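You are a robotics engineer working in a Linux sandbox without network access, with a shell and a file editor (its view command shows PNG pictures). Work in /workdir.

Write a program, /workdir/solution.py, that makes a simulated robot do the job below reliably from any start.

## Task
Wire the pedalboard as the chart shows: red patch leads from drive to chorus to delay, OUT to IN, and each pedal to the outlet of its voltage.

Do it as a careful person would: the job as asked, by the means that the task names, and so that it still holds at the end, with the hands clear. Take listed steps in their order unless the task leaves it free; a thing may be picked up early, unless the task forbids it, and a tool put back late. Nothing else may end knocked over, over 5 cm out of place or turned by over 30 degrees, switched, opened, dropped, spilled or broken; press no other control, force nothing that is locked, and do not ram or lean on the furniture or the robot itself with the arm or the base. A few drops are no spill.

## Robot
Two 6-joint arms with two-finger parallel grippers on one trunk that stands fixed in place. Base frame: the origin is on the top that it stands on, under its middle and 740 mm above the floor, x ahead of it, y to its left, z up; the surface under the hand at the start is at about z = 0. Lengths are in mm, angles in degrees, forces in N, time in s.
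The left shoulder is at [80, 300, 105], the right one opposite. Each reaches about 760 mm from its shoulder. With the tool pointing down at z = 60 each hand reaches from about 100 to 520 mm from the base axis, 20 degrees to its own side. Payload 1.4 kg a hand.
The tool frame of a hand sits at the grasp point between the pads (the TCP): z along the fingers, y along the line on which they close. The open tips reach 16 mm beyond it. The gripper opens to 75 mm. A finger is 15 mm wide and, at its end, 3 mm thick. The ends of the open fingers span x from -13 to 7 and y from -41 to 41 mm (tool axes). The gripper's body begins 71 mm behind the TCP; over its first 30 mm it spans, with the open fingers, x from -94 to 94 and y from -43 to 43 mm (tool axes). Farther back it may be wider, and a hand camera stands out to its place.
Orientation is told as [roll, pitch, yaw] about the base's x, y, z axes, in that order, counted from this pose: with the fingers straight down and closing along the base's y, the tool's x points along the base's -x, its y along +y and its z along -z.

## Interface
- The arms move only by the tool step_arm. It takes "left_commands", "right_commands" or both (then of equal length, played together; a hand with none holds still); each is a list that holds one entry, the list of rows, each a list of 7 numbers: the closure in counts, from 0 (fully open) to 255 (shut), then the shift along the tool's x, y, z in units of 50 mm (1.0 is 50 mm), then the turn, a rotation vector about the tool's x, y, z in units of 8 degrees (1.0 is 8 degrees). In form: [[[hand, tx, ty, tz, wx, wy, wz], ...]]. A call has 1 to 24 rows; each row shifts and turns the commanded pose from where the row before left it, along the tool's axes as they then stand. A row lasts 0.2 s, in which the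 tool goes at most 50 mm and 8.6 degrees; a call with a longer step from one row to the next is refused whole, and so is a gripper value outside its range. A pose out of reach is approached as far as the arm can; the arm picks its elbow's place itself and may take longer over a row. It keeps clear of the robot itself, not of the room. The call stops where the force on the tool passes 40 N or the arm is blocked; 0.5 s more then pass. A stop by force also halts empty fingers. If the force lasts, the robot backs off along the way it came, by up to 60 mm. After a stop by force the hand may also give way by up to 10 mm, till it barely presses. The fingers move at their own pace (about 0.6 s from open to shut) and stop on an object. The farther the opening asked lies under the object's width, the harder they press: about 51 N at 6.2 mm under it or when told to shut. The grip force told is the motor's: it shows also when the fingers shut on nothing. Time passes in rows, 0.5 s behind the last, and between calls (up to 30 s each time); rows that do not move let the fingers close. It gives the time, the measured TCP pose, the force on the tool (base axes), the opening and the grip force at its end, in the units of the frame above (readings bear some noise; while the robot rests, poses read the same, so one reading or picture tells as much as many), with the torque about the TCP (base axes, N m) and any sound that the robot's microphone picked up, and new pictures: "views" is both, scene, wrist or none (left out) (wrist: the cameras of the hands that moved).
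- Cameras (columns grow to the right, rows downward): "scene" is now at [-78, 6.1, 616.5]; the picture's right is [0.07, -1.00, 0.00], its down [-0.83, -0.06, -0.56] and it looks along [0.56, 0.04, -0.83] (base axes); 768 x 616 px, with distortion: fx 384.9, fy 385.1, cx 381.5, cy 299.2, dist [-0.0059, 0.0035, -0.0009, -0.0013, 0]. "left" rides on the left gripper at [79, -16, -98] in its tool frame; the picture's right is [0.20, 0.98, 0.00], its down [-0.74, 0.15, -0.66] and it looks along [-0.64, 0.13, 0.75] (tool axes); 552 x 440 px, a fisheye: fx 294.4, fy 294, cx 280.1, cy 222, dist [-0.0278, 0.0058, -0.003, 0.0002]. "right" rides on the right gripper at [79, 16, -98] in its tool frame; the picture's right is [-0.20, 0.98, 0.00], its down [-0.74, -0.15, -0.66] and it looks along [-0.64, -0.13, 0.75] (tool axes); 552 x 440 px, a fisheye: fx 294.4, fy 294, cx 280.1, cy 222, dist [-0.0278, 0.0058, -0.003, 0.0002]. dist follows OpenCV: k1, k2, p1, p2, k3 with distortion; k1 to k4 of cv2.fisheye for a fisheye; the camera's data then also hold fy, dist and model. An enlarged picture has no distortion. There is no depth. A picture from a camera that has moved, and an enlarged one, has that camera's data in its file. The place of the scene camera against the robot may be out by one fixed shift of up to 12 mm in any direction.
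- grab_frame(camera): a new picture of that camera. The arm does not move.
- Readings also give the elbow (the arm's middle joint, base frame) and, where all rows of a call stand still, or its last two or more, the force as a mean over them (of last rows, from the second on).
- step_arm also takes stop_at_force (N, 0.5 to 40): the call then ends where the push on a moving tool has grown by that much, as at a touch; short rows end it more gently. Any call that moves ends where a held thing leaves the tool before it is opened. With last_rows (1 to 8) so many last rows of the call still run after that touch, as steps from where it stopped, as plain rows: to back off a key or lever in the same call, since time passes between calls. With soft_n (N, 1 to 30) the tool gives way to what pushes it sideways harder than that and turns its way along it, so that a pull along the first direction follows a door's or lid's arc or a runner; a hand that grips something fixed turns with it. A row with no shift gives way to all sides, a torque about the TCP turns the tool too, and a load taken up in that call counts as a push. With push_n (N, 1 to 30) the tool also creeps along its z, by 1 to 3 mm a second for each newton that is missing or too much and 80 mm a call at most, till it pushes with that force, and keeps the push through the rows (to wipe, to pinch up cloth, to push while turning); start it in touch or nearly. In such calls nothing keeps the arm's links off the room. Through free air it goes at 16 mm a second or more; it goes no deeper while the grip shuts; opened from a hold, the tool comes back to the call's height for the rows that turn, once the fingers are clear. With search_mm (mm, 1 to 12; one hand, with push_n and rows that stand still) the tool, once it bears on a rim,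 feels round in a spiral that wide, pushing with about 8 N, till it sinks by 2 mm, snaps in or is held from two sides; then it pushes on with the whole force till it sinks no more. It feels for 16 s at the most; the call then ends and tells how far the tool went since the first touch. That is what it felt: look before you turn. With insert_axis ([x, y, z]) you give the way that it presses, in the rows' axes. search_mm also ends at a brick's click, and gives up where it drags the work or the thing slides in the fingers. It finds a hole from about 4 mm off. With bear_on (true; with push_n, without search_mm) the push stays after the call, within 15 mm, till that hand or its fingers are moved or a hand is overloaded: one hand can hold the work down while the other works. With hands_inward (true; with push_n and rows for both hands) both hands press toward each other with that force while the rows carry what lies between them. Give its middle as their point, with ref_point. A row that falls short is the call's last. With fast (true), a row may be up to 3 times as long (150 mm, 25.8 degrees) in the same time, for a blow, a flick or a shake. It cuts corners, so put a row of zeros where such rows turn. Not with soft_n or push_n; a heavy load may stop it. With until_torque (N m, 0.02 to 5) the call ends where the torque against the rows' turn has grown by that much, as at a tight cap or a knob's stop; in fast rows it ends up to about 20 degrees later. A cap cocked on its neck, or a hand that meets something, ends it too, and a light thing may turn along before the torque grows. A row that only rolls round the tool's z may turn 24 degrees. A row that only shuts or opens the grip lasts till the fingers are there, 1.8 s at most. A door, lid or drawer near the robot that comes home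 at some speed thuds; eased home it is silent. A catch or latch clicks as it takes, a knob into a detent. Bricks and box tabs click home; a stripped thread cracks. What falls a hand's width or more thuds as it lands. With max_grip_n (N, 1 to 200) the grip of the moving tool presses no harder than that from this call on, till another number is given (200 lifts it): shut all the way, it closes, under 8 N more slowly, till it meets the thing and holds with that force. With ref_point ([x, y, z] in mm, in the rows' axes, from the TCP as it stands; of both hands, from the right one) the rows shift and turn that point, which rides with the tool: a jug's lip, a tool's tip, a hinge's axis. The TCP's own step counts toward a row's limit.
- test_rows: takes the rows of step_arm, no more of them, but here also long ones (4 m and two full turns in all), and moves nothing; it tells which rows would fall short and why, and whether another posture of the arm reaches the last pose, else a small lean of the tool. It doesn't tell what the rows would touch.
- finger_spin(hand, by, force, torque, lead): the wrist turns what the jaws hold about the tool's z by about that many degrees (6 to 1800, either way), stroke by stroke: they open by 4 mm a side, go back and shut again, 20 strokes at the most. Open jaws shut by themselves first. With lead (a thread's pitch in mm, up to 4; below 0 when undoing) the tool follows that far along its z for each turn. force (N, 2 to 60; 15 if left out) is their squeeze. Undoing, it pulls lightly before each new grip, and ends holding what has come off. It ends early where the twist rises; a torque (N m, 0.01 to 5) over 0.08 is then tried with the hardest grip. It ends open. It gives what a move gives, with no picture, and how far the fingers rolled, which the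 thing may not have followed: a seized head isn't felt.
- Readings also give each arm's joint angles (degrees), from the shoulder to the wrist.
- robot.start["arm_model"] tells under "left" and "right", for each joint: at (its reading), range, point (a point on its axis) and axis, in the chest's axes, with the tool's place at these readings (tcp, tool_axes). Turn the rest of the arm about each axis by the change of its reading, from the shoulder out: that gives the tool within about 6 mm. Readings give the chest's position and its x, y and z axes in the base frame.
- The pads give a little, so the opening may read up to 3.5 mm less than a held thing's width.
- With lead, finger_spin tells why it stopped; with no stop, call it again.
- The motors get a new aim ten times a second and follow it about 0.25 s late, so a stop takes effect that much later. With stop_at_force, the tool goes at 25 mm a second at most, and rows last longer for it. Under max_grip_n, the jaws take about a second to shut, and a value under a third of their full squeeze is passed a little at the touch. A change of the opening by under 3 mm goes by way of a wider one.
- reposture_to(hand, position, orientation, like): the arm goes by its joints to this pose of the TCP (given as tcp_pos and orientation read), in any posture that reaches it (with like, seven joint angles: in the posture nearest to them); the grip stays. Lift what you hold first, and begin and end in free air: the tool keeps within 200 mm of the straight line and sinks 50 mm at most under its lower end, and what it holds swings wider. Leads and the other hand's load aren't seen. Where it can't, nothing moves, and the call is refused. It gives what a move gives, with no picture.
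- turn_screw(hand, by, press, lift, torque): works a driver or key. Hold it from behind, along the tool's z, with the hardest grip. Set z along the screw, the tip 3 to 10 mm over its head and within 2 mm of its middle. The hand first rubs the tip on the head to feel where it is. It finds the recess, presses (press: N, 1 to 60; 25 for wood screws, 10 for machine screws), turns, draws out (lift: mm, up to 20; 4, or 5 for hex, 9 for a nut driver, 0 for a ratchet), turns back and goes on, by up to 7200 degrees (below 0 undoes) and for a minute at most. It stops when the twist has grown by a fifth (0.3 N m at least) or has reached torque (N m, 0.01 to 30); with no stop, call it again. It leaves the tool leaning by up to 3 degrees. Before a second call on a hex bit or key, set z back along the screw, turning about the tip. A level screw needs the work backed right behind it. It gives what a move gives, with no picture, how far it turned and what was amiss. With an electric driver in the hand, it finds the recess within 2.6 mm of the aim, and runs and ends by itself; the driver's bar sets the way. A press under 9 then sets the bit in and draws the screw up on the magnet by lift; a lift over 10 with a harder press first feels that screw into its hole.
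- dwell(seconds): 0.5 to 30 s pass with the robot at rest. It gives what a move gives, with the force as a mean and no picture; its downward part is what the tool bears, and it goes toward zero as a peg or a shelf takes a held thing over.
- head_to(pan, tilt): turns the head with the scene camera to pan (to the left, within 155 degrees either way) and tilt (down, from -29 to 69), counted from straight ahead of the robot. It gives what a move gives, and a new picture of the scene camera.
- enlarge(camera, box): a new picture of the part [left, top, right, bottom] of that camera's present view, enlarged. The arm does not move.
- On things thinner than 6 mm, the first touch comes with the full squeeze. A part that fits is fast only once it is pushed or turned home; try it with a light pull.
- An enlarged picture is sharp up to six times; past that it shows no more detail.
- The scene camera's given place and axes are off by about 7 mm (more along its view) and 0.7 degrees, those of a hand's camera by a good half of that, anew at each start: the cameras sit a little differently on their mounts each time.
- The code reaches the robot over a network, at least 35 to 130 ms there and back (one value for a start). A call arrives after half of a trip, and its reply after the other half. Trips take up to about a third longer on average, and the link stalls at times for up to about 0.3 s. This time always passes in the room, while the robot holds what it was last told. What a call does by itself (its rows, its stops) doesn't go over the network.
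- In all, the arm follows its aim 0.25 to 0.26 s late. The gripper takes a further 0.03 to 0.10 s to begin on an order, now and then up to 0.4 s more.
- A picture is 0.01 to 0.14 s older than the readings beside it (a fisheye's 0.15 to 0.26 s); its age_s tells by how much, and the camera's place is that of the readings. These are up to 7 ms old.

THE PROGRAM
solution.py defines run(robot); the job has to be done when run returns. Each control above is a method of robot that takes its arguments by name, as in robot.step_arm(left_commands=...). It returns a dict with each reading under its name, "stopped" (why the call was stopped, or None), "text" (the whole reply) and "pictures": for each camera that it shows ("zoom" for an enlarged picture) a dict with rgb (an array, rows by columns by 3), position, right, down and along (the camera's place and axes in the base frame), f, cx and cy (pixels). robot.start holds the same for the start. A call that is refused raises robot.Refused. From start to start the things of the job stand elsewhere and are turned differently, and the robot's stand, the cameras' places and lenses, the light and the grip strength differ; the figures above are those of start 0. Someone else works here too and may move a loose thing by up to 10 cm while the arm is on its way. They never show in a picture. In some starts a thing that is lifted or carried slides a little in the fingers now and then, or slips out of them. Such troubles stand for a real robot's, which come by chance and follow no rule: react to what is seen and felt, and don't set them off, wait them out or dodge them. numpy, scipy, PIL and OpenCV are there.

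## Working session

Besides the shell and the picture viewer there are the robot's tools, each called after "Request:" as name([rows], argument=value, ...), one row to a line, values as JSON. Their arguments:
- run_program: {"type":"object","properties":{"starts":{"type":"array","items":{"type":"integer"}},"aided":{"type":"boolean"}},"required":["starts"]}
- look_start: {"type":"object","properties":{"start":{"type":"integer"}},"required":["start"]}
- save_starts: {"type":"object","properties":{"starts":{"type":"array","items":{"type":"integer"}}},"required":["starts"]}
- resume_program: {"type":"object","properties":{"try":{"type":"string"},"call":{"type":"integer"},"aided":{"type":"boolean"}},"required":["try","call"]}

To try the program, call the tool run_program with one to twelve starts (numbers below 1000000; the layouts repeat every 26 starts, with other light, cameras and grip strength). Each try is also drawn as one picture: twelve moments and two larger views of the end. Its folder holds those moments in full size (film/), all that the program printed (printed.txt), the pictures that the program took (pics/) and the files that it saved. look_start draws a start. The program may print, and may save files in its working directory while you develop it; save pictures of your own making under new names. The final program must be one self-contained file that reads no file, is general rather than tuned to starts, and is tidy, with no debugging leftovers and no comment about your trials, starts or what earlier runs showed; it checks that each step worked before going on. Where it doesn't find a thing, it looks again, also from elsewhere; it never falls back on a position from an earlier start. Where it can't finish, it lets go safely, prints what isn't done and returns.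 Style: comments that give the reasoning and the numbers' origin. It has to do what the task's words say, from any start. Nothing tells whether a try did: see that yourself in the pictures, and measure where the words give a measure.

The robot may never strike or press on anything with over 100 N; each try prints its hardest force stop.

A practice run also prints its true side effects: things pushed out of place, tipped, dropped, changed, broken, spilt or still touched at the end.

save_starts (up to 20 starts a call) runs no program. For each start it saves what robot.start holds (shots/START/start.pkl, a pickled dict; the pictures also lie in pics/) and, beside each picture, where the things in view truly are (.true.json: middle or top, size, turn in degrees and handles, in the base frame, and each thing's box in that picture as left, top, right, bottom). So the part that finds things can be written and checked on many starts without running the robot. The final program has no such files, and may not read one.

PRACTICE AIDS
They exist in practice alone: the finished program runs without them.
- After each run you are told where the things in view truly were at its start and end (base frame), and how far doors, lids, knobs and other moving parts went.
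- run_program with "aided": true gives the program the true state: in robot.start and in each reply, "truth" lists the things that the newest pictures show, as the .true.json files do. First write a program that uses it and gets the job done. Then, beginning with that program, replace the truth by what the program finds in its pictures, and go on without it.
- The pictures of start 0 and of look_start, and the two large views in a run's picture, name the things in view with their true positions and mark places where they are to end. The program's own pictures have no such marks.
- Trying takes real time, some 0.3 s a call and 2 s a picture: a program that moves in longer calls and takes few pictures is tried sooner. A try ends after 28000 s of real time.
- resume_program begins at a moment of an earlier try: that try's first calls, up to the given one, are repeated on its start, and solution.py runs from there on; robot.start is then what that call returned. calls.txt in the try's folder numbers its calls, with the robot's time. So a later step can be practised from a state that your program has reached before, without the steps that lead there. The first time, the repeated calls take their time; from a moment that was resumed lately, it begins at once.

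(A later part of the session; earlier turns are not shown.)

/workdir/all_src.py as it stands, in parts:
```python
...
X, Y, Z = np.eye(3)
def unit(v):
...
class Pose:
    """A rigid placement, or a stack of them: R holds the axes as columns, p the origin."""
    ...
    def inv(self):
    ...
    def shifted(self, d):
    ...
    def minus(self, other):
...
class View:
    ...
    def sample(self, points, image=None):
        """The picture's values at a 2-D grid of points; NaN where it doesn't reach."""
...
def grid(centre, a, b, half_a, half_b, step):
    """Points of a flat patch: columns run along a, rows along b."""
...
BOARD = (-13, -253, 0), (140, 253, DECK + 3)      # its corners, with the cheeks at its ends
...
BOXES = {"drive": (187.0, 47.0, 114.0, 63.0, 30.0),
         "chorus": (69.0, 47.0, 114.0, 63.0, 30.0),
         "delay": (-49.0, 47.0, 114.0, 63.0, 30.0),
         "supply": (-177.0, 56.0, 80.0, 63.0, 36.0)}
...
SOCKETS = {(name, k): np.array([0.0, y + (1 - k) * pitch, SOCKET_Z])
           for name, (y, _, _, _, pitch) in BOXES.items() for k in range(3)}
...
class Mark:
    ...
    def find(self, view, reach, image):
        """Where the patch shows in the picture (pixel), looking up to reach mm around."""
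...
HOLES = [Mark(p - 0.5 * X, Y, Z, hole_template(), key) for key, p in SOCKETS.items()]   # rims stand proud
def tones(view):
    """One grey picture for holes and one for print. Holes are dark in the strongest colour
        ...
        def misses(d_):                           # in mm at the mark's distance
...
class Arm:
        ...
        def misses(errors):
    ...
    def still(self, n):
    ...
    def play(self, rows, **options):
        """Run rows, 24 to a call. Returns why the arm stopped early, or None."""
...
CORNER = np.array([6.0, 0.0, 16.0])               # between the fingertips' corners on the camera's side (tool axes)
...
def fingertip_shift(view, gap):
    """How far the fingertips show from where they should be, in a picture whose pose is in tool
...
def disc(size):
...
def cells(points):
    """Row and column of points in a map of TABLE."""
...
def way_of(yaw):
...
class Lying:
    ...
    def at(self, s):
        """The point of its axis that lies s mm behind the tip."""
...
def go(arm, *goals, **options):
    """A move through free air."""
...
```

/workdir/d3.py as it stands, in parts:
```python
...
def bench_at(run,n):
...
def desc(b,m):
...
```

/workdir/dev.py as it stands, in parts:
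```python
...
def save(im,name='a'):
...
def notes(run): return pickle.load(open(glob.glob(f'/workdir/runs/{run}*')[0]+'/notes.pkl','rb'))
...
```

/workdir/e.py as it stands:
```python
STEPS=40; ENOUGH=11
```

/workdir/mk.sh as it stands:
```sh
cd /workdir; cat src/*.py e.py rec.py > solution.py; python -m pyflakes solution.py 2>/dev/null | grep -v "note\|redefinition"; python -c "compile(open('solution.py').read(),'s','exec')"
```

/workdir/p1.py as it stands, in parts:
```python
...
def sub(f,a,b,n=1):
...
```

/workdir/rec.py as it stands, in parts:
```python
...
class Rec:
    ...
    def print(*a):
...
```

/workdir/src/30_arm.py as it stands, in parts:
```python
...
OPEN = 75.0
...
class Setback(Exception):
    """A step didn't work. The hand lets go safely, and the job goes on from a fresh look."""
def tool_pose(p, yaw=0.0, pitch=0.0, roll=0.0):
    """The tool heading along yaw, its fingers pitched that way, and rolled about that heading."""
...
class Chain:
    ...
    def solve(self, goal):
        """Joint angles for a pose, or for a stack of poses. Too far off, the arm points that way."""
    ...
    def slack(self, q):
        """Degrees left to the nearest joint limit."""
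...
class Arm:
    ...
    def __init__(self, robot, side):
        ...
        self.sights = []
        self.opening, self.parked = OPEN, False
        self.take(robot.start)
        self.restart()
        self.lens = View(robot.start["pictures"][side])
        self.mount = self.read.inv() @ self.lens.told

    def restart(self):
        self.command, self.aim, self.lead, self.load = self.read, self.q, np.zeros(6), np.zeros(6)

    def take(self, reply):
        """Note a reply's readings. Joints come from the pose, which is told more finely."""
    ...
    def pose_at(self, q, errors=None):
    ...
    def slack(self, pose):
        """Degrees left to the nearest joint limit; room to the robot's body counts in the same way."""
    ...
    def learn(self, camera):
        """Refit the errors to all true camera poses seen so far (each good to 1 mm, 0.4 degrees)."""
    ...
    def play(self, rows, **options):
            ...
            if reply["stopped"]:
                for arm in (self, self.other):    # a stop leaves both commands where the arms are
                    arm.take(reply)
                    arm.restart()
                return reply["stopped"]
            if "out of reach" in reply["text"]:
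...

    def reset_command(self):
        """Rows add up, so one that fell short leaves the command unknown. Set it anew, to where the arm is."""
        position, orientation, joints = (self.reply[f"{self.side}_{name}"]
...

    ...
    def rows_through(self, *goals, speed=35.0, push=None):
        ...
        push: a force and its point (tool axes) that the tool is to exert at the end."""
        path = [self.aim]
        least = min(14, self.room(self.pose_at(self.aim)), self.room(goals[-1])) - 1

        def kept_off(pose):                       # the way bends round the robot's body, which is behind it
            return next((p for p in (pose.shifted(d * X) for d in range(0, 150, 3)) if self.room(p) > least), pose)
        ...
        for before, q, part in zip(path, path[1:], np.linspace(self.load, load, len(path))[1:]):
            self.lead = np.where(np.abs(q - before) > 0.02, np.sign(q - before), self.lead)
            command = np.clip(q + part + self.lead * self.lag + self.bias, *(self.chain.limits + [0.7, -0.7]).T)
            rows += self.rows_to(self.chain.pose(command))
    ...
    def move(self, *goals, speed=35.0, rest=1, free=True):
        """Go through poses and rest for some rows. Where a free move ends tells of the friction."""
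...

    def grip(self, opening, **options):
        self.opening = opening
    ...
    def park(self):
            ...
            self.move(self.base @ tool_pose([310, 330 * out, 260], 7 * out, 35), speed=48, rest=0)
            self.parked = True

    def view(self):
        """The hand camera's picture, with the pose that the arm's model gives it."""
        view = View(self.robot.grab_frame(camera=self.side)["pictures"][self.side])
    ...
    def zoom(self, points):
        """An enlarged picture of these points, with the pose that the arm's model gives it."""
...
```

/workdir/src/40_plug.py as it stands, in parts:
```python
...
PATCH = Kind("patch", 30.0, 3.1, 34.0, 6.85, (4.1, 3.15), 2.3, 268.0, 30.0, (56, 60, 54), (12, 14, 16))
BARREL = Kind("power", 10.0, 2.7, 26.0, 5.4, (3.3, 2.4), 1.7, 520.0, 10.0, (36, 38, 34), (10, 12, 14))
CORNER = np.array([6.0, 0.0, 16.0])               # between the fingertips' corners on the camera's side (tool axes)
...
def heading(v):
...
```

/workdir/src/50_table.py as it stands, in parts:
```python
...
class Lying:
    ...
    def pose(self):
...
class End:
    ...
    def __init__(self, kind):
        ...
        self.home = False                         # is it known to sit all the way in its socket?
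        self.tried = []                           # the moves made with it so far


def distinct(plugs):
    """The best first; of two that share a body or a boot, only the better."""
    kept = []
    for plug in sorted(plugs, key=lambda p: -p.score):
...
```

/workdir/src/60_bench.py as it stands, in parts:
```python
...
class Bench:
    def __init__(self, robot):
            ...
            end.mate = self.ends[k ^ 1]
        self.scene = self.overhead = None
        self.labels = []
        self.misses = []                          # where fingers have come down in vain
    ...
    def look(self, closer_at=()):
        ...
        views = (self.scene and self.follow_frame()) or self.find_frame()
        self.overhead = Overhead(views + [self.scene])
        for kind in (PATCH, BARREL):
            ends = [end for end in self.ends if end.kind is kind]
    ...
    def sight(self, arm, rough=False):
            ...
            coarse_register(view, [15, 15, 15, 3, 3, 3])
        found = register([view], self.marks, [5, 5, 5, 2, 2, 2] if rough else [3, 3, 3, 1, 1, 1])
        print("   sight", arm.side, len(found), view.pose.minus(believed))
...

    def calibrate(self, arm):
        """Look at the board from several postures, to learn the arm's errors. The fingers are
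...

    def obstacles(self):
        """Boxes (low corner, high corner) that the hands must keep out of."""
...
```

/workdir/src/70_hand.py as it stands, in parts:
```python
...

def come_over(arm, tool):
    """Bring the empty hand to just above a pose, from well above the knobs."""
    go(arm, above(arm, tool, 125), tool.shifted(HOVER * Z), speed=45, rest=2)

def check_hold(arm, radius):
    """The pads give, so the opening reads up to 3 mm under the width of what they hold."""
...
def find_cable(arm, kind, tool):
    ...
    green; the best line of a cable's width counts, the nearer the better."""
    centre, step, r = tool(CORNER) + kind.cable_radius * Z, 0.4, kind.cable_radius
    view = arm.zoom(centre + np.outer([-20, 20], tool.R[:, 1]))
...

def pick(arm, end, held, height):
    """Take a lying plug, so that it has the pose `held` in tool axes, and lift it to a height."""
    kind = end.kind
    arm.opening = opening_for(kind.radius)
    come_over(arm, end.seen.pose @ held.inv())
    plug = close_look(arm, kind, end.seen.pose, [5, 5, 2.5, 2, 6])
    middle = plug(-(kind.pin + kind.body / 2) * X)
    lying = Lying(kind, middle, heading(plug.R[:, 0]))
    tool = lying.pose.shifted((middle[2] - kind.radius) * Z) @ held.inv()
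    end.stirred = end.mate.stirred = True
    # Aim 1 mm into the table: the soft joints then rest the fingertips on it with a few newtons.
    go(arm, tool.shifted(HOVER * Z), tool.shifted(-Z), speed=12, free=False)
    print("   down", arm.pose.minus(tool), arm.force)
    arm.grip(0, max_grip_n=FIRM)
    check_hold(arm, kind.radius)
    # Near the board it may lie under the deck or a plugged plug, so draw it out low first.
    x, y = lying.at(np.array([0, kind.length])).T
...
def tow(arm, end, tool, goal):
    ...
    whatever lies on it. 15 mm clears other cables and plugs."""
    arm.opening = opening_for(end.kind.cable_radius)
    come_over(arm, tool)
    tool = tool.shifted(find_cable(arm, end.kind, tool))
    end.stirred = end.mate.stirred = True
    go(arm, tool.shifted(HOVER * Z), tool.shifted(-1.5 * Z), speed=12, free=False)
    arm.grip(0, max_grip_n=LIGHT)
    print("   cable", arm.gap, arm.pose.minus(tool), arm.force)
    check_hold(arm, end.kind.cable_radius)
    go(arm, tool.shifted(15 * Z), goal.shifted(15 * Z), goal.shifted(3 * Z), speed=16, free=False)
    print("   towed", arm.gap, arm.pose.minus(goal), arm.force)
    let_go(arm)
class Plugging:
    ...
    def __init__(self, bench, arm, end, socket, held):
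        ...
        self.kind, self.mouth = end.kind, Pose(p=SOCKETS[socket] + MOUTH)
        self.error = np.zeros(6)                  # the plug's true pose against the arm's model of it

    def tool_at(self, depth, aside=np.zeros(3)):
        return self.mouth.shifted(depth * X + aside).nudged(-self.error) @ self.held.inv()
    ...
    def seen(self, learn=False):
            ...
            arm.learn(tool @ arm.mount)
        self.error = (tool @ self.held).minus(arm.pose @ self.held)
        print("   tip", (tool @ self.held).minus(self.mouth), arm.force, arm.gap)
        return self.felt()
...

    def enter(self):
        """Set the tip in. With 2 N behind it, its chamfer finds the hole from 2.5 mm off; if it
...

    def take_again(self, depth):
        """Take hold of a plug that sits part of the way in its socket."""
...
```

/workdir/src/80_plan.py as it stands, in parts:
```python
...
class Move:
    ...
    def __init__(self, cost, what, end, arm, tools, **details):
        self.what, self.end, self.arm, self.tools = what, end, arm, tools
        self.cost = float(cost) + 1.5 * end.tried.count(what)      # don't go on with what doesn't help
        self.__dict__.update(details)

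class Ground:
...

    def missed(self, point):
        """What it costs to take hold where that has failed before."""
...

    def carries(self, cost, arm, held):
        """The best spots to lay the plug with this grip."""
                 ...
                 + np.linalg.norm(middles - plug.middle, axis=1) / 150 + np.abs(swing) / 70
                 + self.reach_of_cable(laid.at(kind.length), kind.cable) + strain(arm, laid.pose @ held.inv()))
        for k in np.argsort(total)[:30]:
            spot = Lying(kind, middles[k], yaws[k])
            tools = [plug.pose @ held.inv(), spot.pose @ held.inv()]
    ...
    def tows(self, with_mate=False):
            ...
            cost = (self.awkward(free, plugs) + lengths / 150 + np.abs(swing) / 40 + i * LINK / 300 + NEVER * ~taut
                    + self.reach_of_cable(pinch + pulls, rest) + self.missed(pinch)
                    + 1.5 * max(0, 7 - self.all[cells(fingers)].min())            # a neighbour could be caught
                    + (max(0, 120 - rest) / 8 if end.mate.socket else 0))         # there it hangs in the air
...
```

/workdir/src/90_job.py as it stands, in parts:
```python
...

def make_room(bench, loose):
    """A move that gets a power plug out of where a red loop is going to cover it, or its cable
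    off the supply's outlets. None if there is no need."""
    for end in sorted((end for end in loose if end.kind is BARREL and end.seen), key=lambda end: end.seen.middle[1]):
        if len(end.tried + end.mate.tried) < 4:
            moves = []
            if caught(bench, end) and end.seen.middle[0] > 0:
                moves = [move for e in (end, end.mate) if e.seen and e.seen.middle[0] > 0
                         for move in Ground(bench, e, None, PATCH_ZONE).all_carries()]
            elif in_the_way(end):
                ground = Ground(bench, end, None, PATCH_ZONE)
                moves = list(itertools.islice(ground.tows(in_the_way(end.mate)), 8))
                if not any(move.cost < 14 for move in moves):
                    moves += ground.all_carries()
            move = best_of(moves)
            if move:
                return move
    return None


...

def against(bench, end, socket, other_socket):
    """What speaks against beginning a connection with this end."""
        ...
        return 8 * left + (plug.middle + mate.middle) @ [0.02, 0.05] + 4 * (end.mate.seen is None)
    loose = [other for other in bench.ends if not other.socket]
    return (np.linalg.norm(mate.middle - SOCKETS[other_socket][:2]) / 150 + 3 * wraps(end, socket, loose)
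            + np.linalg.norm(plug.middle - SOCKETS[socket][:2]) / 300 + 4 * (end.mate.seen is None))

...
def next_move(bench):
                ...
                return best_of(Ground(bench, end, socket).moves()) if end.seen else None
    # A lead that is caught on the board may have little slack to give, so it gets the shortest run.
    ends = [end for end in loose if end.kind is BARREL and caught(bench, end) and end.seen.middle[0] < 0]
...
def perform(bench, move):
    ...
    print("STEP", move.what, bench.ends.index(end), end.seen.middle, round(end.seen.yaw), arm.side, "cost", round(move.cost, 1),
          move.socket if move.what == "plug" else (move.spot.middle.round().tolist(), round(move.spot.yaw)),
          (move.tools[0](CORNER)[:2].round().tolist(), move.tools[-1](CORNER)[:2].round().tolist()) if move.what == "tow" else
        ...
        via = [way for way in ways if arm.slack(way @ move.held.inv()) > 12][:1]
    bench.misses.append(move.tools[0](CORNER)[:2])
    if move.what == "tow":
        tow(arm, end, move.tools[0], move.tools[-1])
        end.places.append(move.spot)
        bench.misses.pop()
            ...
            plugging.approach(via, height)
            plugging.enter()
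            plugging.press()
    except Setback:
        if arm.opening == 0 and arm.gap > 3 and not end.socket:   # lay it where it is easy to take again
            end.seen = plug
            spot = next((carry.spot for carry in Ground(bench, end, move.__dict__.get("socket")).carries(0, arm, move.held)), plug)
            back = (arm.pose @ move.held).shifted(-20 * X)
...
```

View /workdir/v/a.png

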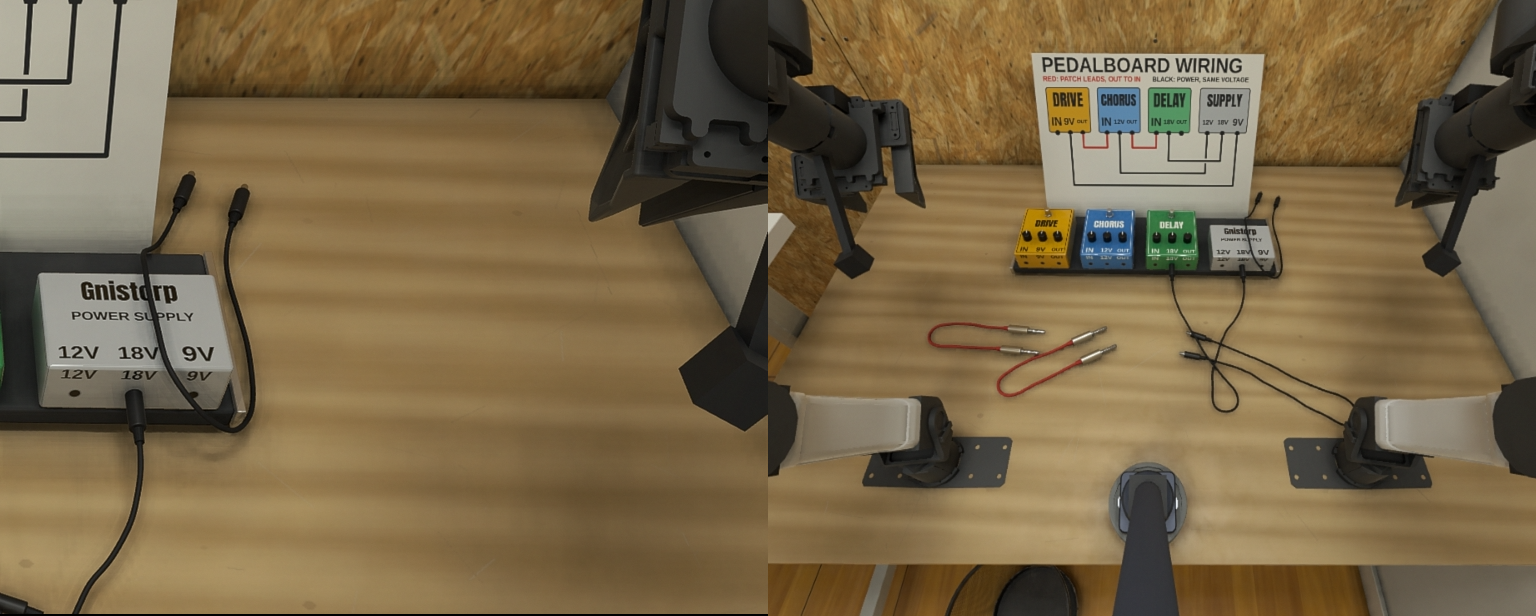

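```bash
cd /workdir && cp -r src src_old3 && cat > p2.py <<'E'
from p1 import sub
# --- arm: exact command after a stop, and a trim for short moves
sub('30_arm.py','''        self.opening, self.parked = OPEN, False
''','''        self.opening, self.parked, self.adrift = OPEN, False, False
''')
sub('30_arm.py','''        self.command, self.aim, self.lead, self.load = self.read, self.q, np.zeros(6), np.zeros(6)
''','''        self.command, self.aim = self.read, self.q
        self.lead = self.load = self.trim = np.zeros(6)
''')
sub('30_arm.py','''                for arm in (self, self.other):    # a stop leaves both commands where the arms are
                    arm.take(reply)
                    arm.restart()
''','''                for arm in (self, self.other):    # a stop leaves both commands about where the arms are
                    arm.take(reply)
                    arm.restart()
                self.adrift = True
''')
sub('30_arm.py','''        """Rows add up, so one that fell short leaves the command unknown. Set it anew, to where the arm is."""''',
'''        """Rows add up, so a stop or a row that fell short leaves the command off by an unknown
        amount, which grows with the way travelled. Set it anew, to where the arm is."""''')
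sub('30_arm.py','''        self.restart()
        try:
            self.take(self.robot.reposture_to(hand=self.side, position=position, orientation=orientation, like=joints))
        except self.robot.Refused as e:
            print("   refused", e)
''','''        self.restart()
        try:
            self.take(self.robot.reposture_to(hand=self.side, position=position, orientation=orientation, like=joints))
            self.adrift = False
        except self.robot.Refused as e:
            print("   refused", e)
            self.adrift = True
''')
sub('30_arm.py','''        path = [self.aim]
''','''        path = [self.aim]
        if np.linalg.norm(goals[-1].p - self.pose_at(self.aim).p) > 50:
            self.trim = np.zeros(6)
''')
sub('30_arm.py','''> 0.02, np.sign(q - before), self.lead)
            command = np.clip(q + part + self.lead * self.lag + self.bias,''','''> 0.04, np.sign(q - before), self.lead)
            command = np.clip(q + part + self.lead * self.lag + self.bias + self.trim,''')
sub('30_arm.py','''    def grip(self, opening, **options):''','''    def creep(self, goal, speed=12.0):
        """A short move that starts from where the joints have really come to rest. The friction is
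        the same a few millimetres on, so this ends much nearer its goal than a long move does."""
        lag = self.chain.solve(self.command) - self.q - self.load
        self.aim, self.trim = self.q, np.clip(lag - self.lead * self.lag - self.bias, -1.5, 1.5)
        return self.move(goal, speed=speed, free=False)

    def grip(self, opening, **options):''')
sub('30_arm.py','''            self.parked = True
''','''            self.parked = True
        if self.adrift:
            self.reset_command()
''')
# --- bench
sub('60_bench.py','''[5, 5, 5, 2, 2, 2] if rough else [3, 3, 3, 1, 1, 1])''','''[5, 5, 5, 2, 2, 2] if rough else [3, 3, 3, 1, 1, 1], (12, 6, 2.5))''')
s=open('src/60_bench.py').read()
a=s.index('    def calibrate(self, arm):'); b=s.index('    def obstacles(self):')
s=s[:a]+'''    def find_fingertips(self, arm):
        """The fingers are what stays dark in pictures from several places over the table; their
        tips show where the camera truly sits."""
        out = 1 if arm is self.left else -1
        arm.opening, brightest = 70, 0
        for k, (x, y) in enumerate(((225, 150), (200, 110), (235, 70), (205, 30), (240, 120), (215, 180), (190, 70))):
            go(arm, arm.base @ tool_pose([x, y * out, 120 if k == 0 else 90], -45 * out, -10), speed=48, rest=2)
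            tips = arm.zoom(arm.pose([CORNER + 40 * Y, CORNER - 40 * Y]))
            tips.rgb = brightest = np.maximum(brightest, tips.rgb)
            tips.pose = arm.mount
            shift = fingertip_shift(tips, arm.gap)
            print("   tips", shift)
            if k >= 2 and shift is not None:
                arm.mount = arm.mount.shifted(-shift)
                return
        raise Setback(f"the {arm.side} camera doesn't show the fingertips clearly")

    def calibrate(self, arm):
        """Look at the board from several postures, to learn the arm's errors."""
        self.find_fingertips(arm)
        out = 1 if arm is self.left else -1
        middle = BOXES["chorus" if arm is self.left else "delay"][0]
        for x, aside, z, yaw, pitch in ((-170, 70, 90, 10, 5), (-110, 120, 100, -25, 20), (-100, 30, 110, 0, 20),
                                        (-140, -20, 130, 15, 25), (-190, 110, 90, -10, 0), (-130, 60, 90, -15, 15)):
            tool = tool_pose([x, middle + aside * out, z], yaw * out, pitch)
            if len(arm.sights) < 3 and arm.slack(tool) > 3:
                go(arm, tool, speed=48, rest=2)
                tool = self.sight(arm, rough=not arm.sights)
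                if tool is not None:
                    arm.learn(tool @ arm.mount)
        print("   errors", arm.errors)

'''+s[b:]
open('src/60_bench.py','w').write(s)
sub('60_bench.py','''        self.overhead = Overhead(views + [self.scene])
''','''        self.overhead, self.views = Overhead(views + [self.scene]), views
        for hole, view in itertools.product(HOLES, views[:2]):    # a plug can be pulled out again by its cable
            if hole.socket in self.filled and hole.find(view, 2.5, tones(view)[0]) is not None:
                print("SETBACK came out", hole.socket)
                self.filled[hole.socket].unplug()
''')
sub('50_table.py','''        self.tried = []                           # the moves made with it so far
''','''        self.tried = []                           # the moves made with it so far

    def unplug(self):
        self.places, self.stirred = [Lying(self.kind, SOCKETS[self.socket] - 70 * X, 0.0)], True
        self.socket, self.home = None, False
''')
E
python p2.py && cat p1.py && python - <<'E'
from d3 import *
# does the hole template fire on filled sockets?
import glob
for s in (104,107,108,110,111,113):
    run=f'019/{s}'; out=[]
    ns=[n for w,n,k in notes(run.replace('/','_start')) if w=='look']
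    import d3; 
    for n in ns[::2]:
        log=loadlog(run.replace('/','_start')) if n==ns[0] else log
        k=[k for w,i,k in notes(run.replace('/','_start')) if w=='look' and i==n][0]
        zs=[pic(log,j) for j in [i for i in range(n+1) if log[i][0]=='enlarge' and log[i][1]['camera']=='scene' and log[i][1]['box'][2]-log[i][1]['box'][0]>200][-3:-1]]
        for v in zs: v.pose=Pose(*k['scene'])
        seen={h.socket for h in HOLES for v in zs if h.find(v,2.5,tones(v)[0]) is not None}
        f={s for s in k['sockets'] if s}
        if seen&f or len(seen|f)<12: out.append((n,'OUT',seen&f,'unseen',set(SOCKETS)-seen-f))
    print(s,out[:5])
E
```

```text
import re
def sub(f,a,b,n=1):
    s=open('src/'+f).read(); assert s.count(a)>=1,(f,a); assert n==0 or s.count(a)==n,(f,a,s.count(a)); open('src/'+f,'w').write(s.replace(a,b))
104 []
107 [(26, 'OUT', set(), 'unseen', {('supply', 2)}), (64, 'OUT', set(), 'unseen', {('supply', 2)}), (114, 'OUT', set(), 'unseen', {('supply', 2)}), (168, 'OUT', set(), 'unseen', {('supply', 2)}), (235, 'OUT', set(), 'unseen', {('supply', 2)})]
108 []
110 [(544, 'OUT', {('supply', 0)}, 'unseen', set()), (571, 'OUT', {('supply', 0)}, 'unseen', set()), (601, 'OUT', {('supply', 0)}, 'unseen', set()), (631, 'OUT', {('supply', 0)}, 'unseen', set()), (686, 'OUT', {('supply', 0)}, 'unseen', set())]
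111 []
113 []
```

```bash
cd /workdir && cat > p3.py <<'E'
from p1 import sub
sub('40_plug.py','(36, 38, 34)','(37, 39, 35)')
sub('70_hand.py','''def check_hold(arm, radius):''','''def come_down(arm, tool):
    """Lower the open fingers to a pose on the table. Returns whether they got there, rather than
    onto a plug. Aimed 1 mm into the table, the soft joints rest them on it with a few newtons."""
    for height in (HOVER - 5, HOVER - 8, -1):
        if arm.creep(tool.shifted(height * Z)):
            raise Setback(f"the {arm.side} arm was stopped on its way down")
        print("   down", height, arm.pose.minus(tool.shifted(height * Z)), arm.force)
    return arm.pose.p[2] - tool.p[2] < 5.5


def check_hold(arm, radius):''')
sub('70_hand.py','''def pick(arm, end, held, height):
    """Take a lying plug, so that it has the pose `held` in tool axes, and lift it to a height."""
    kind = end.kind
    arm.opening = opening_for(kind.radius)
    come_over(arm, end.seen.pose @ held.inv())
    plug = close_look(arm, kind, end.seen.pose, [5, 5, 2.5, 2, 6])
    middle = plug(-(kind.pin + kind.body / 2) * X)
    lying = Lying(kind, middle, heading(plug.R[:, 0]))
    tool = lying.pose.shifted((middle[2] - kind.radius) * Z) @ held.inv()
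    end.stirred = end.mate.stirred = True
    # Aim 1 mm into the table: the soft joints then rest the fingertips on it with a few newtons.
    go(arm, tool.shifted(HOVER * Z), tool.shifted(-Z), speed=12, free=False)
    print("   down", arm.pose.minus(tool), arm.force)
    arm.grip(0, max_grip_n=FIRM)
''','''def pick(arm, end, held, height):
    """Take a lying plug, so that it has the pose `held` in tool axes, and lift it to a height."""
    kind, lying = end.kind, end.seen
    tool = lying.pose @ held.inv()
    come_over(arm, tool)
    for again in (True, False):
        plug = close_look(arm, kind, lying.pose, [5, 5, 2.5, 2, 6])
        middle = plug(-(kind.pin + kind.body / 2) * X)
        lying = Lying(kind, middle, heading(plug.R[:, 0]))
        tool = lying.pose.shifted((middle[2] - kind.radius) * Z) @ held.inv()
        end.stirred = end.mate.stirred = True
        if come_down(arm, tool) or not again:
            break
        go(arm, arm.pose.shifted(15 * Z), tool.shifted(HOVER * Z), speed=15, rest=2)
    arm.grip(0, max_grip_n=FIRM)
''')
sub('70_hand.py','''    arm.opening = opening_for(end.kind.cable_radius)
    come_over(arm, tool)
''','''    come_over(arm, tool)
''')
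sub('70_hand.py','''    go(arm, tool.shifted(HOVER * Z), tool.shifted(-1.5 * Z), speed=12, free=False)
    arm.grip(0, max_grip_n=LIGHT)
''','''    come_down(arm, tool.shifted(-0.5 * Z))
    arm.grip(0, max_grip_n=LIGHT)
''')
sub('70_hand.py','''    go(arm, tool.shifted(15 * Z), goal.shifted(15 * Z), goal.shifted(3 * Z), speed=16, free=False)
''','''    go(arm, tool.shifted(15 * Z), goal.shifted((15 + tool(CORNER)[2]) * Z), goal.shifted(3 * Z), speed=16, free=False)
''')
s=open('src/70_hand.py').read()
a=s.index('    def enter(self):'); b=s.index('    def take_again(self')
s=s[:a]+'''    def set_in(self):
        """Set the tip into the mouth; its chamfer finds the hole from 2 mm off. The push comes
        only then, as in free air the wrist would carry the tip upwards."""
        arm = self.arm
        self.look_at_grip()
        self.seen(learn=True)
        go(arm, self.tool_at(-13), self.tool_at(-9), speed=6, rest=2)
        self.seen()
        for step in range(5):
            depth = self.felt()[0]
            if depth > -3:                        # no room left to line up in
                go(arm, self.tool_at(-12), self.tool_at(-9), speed=6)
            arm.creep(self.tool_at(max(self.felt()[0] + 1.5, -6)), 6)
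            print("   before", self.felt())
            if np.linalg.norm(self.felt()[1:]) < 0.7 + 0.15 * step:
                break
        arm.creep(self.tool_at(3), 4)
        print("   touched", self.felt())
        arm.play(self.pushing(3.5, 2, 3) + arm.still(2))
        print("   entered", self.felt())

    def press(self):
        """Push till the plug snaps home. The aim sweeps ahead at a steady force, which keeps the
        wrist from bending and jamming the pin. Over 16 N the board would slide. Between the pushes
        the arm relaxes, which lets a tip on the rim slide in. Returns the depth that it gets to."""
        arm, kind, depth = self.arm, self.kind, self.felt()[0]
        self.end.socket, self.end.seen, self.end.home = self.socket, None, False
        for k, force in enumerate(kind.forces):
            stopped = arm.play(self.pushing(depth - 1, force, 4) + self.pushing(kind.home + 1, force, 2.2) + arm.still(1))
            heard = arm.heard
            print("   pushed", force, self.felt(), arm.force, arm.heard, stopped)
            arm.play(self.pushing(min(self.felt()[0] - FLEX * force, kind.home), 0, 4) + arm.still(1))
            depth = kind.home if "snap" in heard + arm.heard else self.seen()[0]
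            self.end.home = depth > kind.home - 0.7
            if self.end.home or depth < (0.5, 3.5, 3.5)[k]:
                break
        return depth

    def insert(self):
        """Bring the plug from before its socket into it, and let go."""
        for _ in range(3):
            self.set_in()
            depth = self.press()
            if depth >= 3.5:
                return let_go(self.arm)
            # The tip stands on the face, so whatever depth the camera showed was its own error,
            # which lies along its line of sight.
            self.end.socket = None
            ray = self.mouth.p - (self.arm.pose @ self.arm.mount).p
            self.misjudged = self.misjudged + np.clip(depth, -2.5, 2.5) * ray / ray[0]
            print("   on the rim", depth, self.misjudged)
            go(self.arm, self.tool_at(-16), speed=8, rest=2, free=False)
        raise Setback(f"the {self.kind.name} plug doesn't enter its socket")

'''+s[b:]
open('src/70_hand.py','w').write(s)
sub('70_hand.py','''against the arm's model of it
''','''against the arm's model of it
        self.misjudged = np.zeros(3)              # where the camera shows the plug, against where it is
''')
sub('70_hand.py','''        self.error = (tool @ self.held).minus(arm.pose @ self.held)
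''','''        self.error = (tool @ self.held).shifted(-self.misjudged).minus(arm.pose @ self.held)
''')
sub('90_job.py','''            plugging.enter()
            plugging.press()
''','''            plugging.insert()
''')
sub('90_job.py','''            plugging.press()
            return False''','''            plugging.press()
            let_go(arm)
            return False''')
sub('90_job.py','''    bench.misses.append(move.tools[0](CORNER)[:2])
''','''    bench.misses.append(move.tools[0](CORNER)[:2])
    arm.opening = Ground(bench, end).opening(move)
    print("   opening", arm.opening)
''')
sub('80_plan.py','''    def missed(self, point):''','''    def opening(self, move):
        """The fingers come down as wide apart as the neighbours allow, up to 11 mm a side."""
        towing, tool = move.what == "tow", move.tools[0]
        radius, things = (self.kind.cable_radius, self.things) if towing else (self.kind.radius, self.others)
        for opening in (2 * radius + 22, 2 * radius + 16):
            aside = np.arange(radius + 7, opening / 2 + 7)
            under = tool(list(itertools.product((-6, 0, 6, 10), np.r_[-aside, aside], CORNER[2:])))
            if not things[cells(under)].any() and self.bench.room(tool, opening) > 5:
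                return opening
        return opening_for(radius)

    def missed(self, point):''')
sub('80_plan.py','''                 + self.reach_of_cable(laid.at(kind.length), kind.cable) + strain(arm, laid.pose @ held.inv()))
''','''                 + self.reach_of_cable(laid.at(kind.length), kind.cable) + strain(arm, laid.pose @ held.inv())
                 + self.over_loops(laid.at(kind.length)))
''')
sub('80_plan.py','''                    + self.reach_of_cable(pinch + pulls, rest) + self.missed(pinch)
''','''                    + self.reach_of_cable(pinch + pulls, rest) + self.missed(pinch) + self.over_loops(pinch + pulls)
''')
sub('80_plan.py','''    def carries(self, cost, arm, held):''','''    def over_loops(self, points):
        """The cost of drawing a power lead to these places across the red loops, which would prop it up."""
        if self.kind is PATCH or not self.bench.ends[0].socket:
            return 0.0
        mate = self.end.mate
        anchor = SOCKETS[mate.socket][:2] - 60 * X[:2] if mate.socket else (mate.seen or self.end.seen).middle
        red = cv2.dilate(self.bench.overhead.maps["red"], disc(21)) > 0.5
        return 12.0 * red[cells(np.linspace(points, anchor, 40))].any(0)

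    def carries(self, cost, arm, held):''')
sub('90_job.py','''    loose = [other for other in bench.ends if not other.socket]
    return (np.linalg.norm(mate.middle - SOCKETS[other_socket][:2]) / 150 + 3 * wraps(end, socket, loose)
''','''    loose = [other for other in bench.ends if not other.socket]
    return (np.linalg.norm(mate.middle - SOCKETS[other_socket][:2]) / 150 + 3 * wraps(end, socket, loose) + 6 * curls(end)
''')
sub('90_job.py','''def against(bench''','''def curls(end):
    """How many curls the lead will have with this end in the right one of its sockets. Without
    any, it bends through half a turn clockwise from there to its other plug."""
    mate = end.mate.seen
    if mate is None or np.linalg.norm(end.cable[-1] - mate.middle) > 40:
        line = end.cable                          # not traced to its end: go by the side on which its mate lies
        return mate is not None and (mate.middle - end.seen.middle) @ way_of(end.seen.yaw + 90) < 0
    steps = np.diff(end.cable, axis=0) @ [1, 1j]
    bend = np.angle(steps[1:] / steps[:-1], deg=True).sum()
    straighten = [(yaw + 180) % 360 - 180 for yaw in (end.seen.yaw, mate.yaw)]
    return abs(round((bend + straighten[0] - straighten[1] + 180) / 360))


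def against(bench''')
sub('90_job.py','''        line = end.cable                          # not traced to its end: go by the side on which its mate lies
        return mate is not None and''','''        return mate is not None and''')
sub('90_job.py','''def make_room(bench, loose):
    """A move that gets a power plug out of where a red loop is going to cover it, or its cable
    off the supply's outlets. None if there is no need."""
    for end in sorted((end for end in loose if end.kind is BARREL and end.seen), key=lambda end: end.seen.middle[1]):
        if len(end.tried + end.mate.tried) < 4:
            moves = []
            if caught(bench, end) and end.seen.middle[0] > 0:
                moves = [move for e in (end, end.mate) if e.seen and e.seen.middle[0] > 0
                         for move in Ground(bench, e, None, PATCH_ZONE).all_carries()]
            elif in_the_way(end):
                ground = Ground(bench, end, None, PATCH_ZONE)
                moves = list(itertools.islice(ground.tows(in_the_way(end.mate)), 8))
                if not any(move.cost < 14 for move in moves):
                    moves += ground.all_carries()
            move = best_of(moves)
            if move:
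                return move
    return None
''','''def off_the_supply(bench, loose):
    """A move that draws a lead off the supply, if it lies over it with its plugs behind the board.
    It is pinched on the blank strip between the supply's name and its voltages. None if there is no need."""
    y, half, _, top, _ = BOXES["supply"]
    ends = [end for end in loose if end.seen and end.seen.middle[0] > BOARD[1][0] and end.tried.count("tow") < 2]
    strip = grid([27, y, top + BARREL.cable_radius], Y, X, half - 4, 3, 0.5)
    shade = np.nan_to_num(bench.views[1].sample(strip)).max(-1).min(0)
    on_cable = strip[len(strip) // 2, shade < 0.5 * np.median(shade)]
    if not ends or not len(on_cable):
        return None
    end, pinch = max(ends, key=lambda end: end.seen.middle[1]), on_cable[len(on_cable) // 2]
    tools = [fingers_at([*pinch[:2], top], 0, 5), fingers_at([-40, BOARD[0][1] - 130, 0], 0, 5)]
    return Move(0, "tow", end, bench.right, tools, spot=Lying(BARREL, tools[1].p + 170 * unit(X + Y / 2), 25))


def make_room(bench, loose):
    """A move that gets a power plug out of where a red loop is going to cover it. None if there is no need."""
    for end in sorted(filter(in_the_way, loose), key=lambda end: end.seen.middle[1]):
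        if len(end.tried + end.mate.tried) < 4:
            ground = Ground(bench, end, None, PATCH_ZONE)
            moves = list(itertools.islice(ground.tows(in_the_way(end.mate)), 8))
            if not any(move.cost < 14 for move in moves):
                moves += ground.all_carries()
            move = best_of(moves)
            if move:
                return move
    return None
''')
sub('90_job.py','''    # A lead that is caught on the board may''','''    move = off_the_supply(bench, loose)
    if move:
        return move
    # A lead that is caught on the board may''')
sub('60_bench.py','''        self.scene = self.overhead = None
''','''        self.scene = self.views = self.overhead = None
''')
sub('70_hand.py','''    centre, step, r = tool(CORNER) + kind.cable_radius * Z''','''    centre, step, r = tool(CORNER) + kind.cable_radius * Z''')
E
python p3.py && sh mk.sh && cat > t36.py <<'E'
from d3 import *
b=bench_at('019/107',26)
for arm,out in ((b.left,1),(b.right,-1)):
    print([round(float(arm.slack(arm.base @ tool_pose([x, y * out, 90], -45 * out, -10)))) for x,y in ((225, 150), (200, 110), (235, 70), (205, 30), (240, 120), (215, 180), (190, 70))])
for s in range(104,114):
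    n=[n for w,n,k in notes(f'019_start{s}') if w=='look'][0]; b=bench_at(f'019/{s}',n); m=next_move(b)
    print(s,desc(b,m),Ground(b,m.end).opening(m),[int(curls(e)) for e in b.ends if e.seen])
    if s==107: print([m.arm.slack(t) for t in m.tools]); save(b.views[1].sample(grid([40,-177,64.7],-Y,-X,60,45,0.25)))
E
python t36.py
```

```text
[14, 14, 10, 9, 13, 15, 13]
[10, 10, 6, 4, 8, 11, 8]
104 ('plug', 2, [-79.0, 83.0], -91, 'l', 5.9, ('delay', 0), '') 35.7 [1, 0, 0, 1, 0, 1, 1, 0, 1, 0]
105 ('tow', 9, [-42.0, -41.0], 84, 'r', 6.2, ([-60.0, -116.0], 89), ([-105.0, -267.0], [-105.0, -347.0])) 13.4 [0, 1, 0, 1, 1, 0, 0, 1, 1, 0]
106 ('carry', 9, [-54.0, -20.0], 123, 'l', 4.9, ([-70.0, 10.0], 100), '') 32.8 [1, 0, 1, 0, 1, 0, 0, 1, 1, 0]
107 ('tow', 9, [222.0, -246.0], -22, 'r', 0.0, ([117.0, -307.0], 25), ([27.0, -192.0], [-40.0, -383.0])) 13.4 [1, 0, 1, 0, 0, 1, 1, 0, 0, 1]
[np.float64(15.687799705550574), np.float64(36.9969598027365)]
108 ('carry', 8, [-37.0, -5.0], 110, 'l', 7.1, ([-145.0, -5.0], 100), '') 20.8 [1, 0, 1, 0, 0, 1, 1, 0, 0, 1]
109 ('tow', 7, [-72.0, -39.0], 78, 'r', 4.0, ([-84.0, -93.0], 76), ([-82.0, -90.0], [-96.0, -143.0])) 25.4 [0, 1, 1, 0, 1, 0, 0, 1, 0, 1]
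110 ('plug', 7, [-44.0, -55.0], 101, 'r', 3.1, ('supply', 1), '') 20.8 [1, 0, 1, 0, 1, 0, 1, 0, 1, 0]
111 ('tow', 5, [-219.0, -14.0], 110, 'r', 6.1, ([-191.0, -96.0], 97), ([-101.0, -255.0], [-129.0, -356.0])) 25.4 [1, 0, 0, 1, 0, 1, 1, 0, 0, 1]
112 ('plug', 3, [-90.0, 66.0], -84, 'l', 4.2, ('delay', 0), '') 35.7 [1, 0, 1, 0, 0, 1, 1, 0, 0, 1]
113 ('carry', 6, [-47.0, -29.0], 120, 'l', 5.0, ([-70.0, 10.0], 100), '') 26.8 [1, 0, 0, 1, 0, 1, 0, 1, 0, 1]
```

View /workdir/v/a.png

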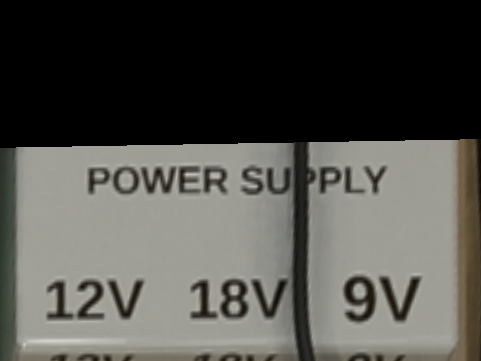

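```bash
cd /workdir && cat > p4.py <<'E'
from p1 import sub
sub('60_bench.py','''((225, 150), (200, 110), (235, 70), (205, 30), (240, 120), (215, 180), (190, 70))''','''((235, 160), (215, 120), (245, 90), (225, 50), (250, 130), (225, 190), (210, 80))''')
sub('60_bench.py','''120 if k == 0 else 90], -45 * out, -10)''','''90], -45 * out)''')
sub('90_job.py','grid([27, y, top','grid([26, y, top')
sub('90_job.py','''    return Move(0, "tow", end, bench.right, tools, spot=''','''    return Move(0, "tow", end, bench.right, tools, opening=25, spot=''')
sub('90_job.py','''Ground(bench, end).opening(move)''','''move.opening or Ground(bench, end).opening(move)''')
sub('80_plan.py','''        self.what, self.end, self.arm, self.tools = what, end, arm, tools
''','''        self.what, self.end, self.arm, self.tools = what, end, arm, tools
        self.held = self.socket = self.spot = self.opening = None
''')
sub('90_job.py','move.__dict__.get("socket")','move.socket')
E
python p4.py; sh mk.sh; echo "STEPS=30; ENOUGH=11" > e.py; sh mk.sh
```

```text
(no output)
```

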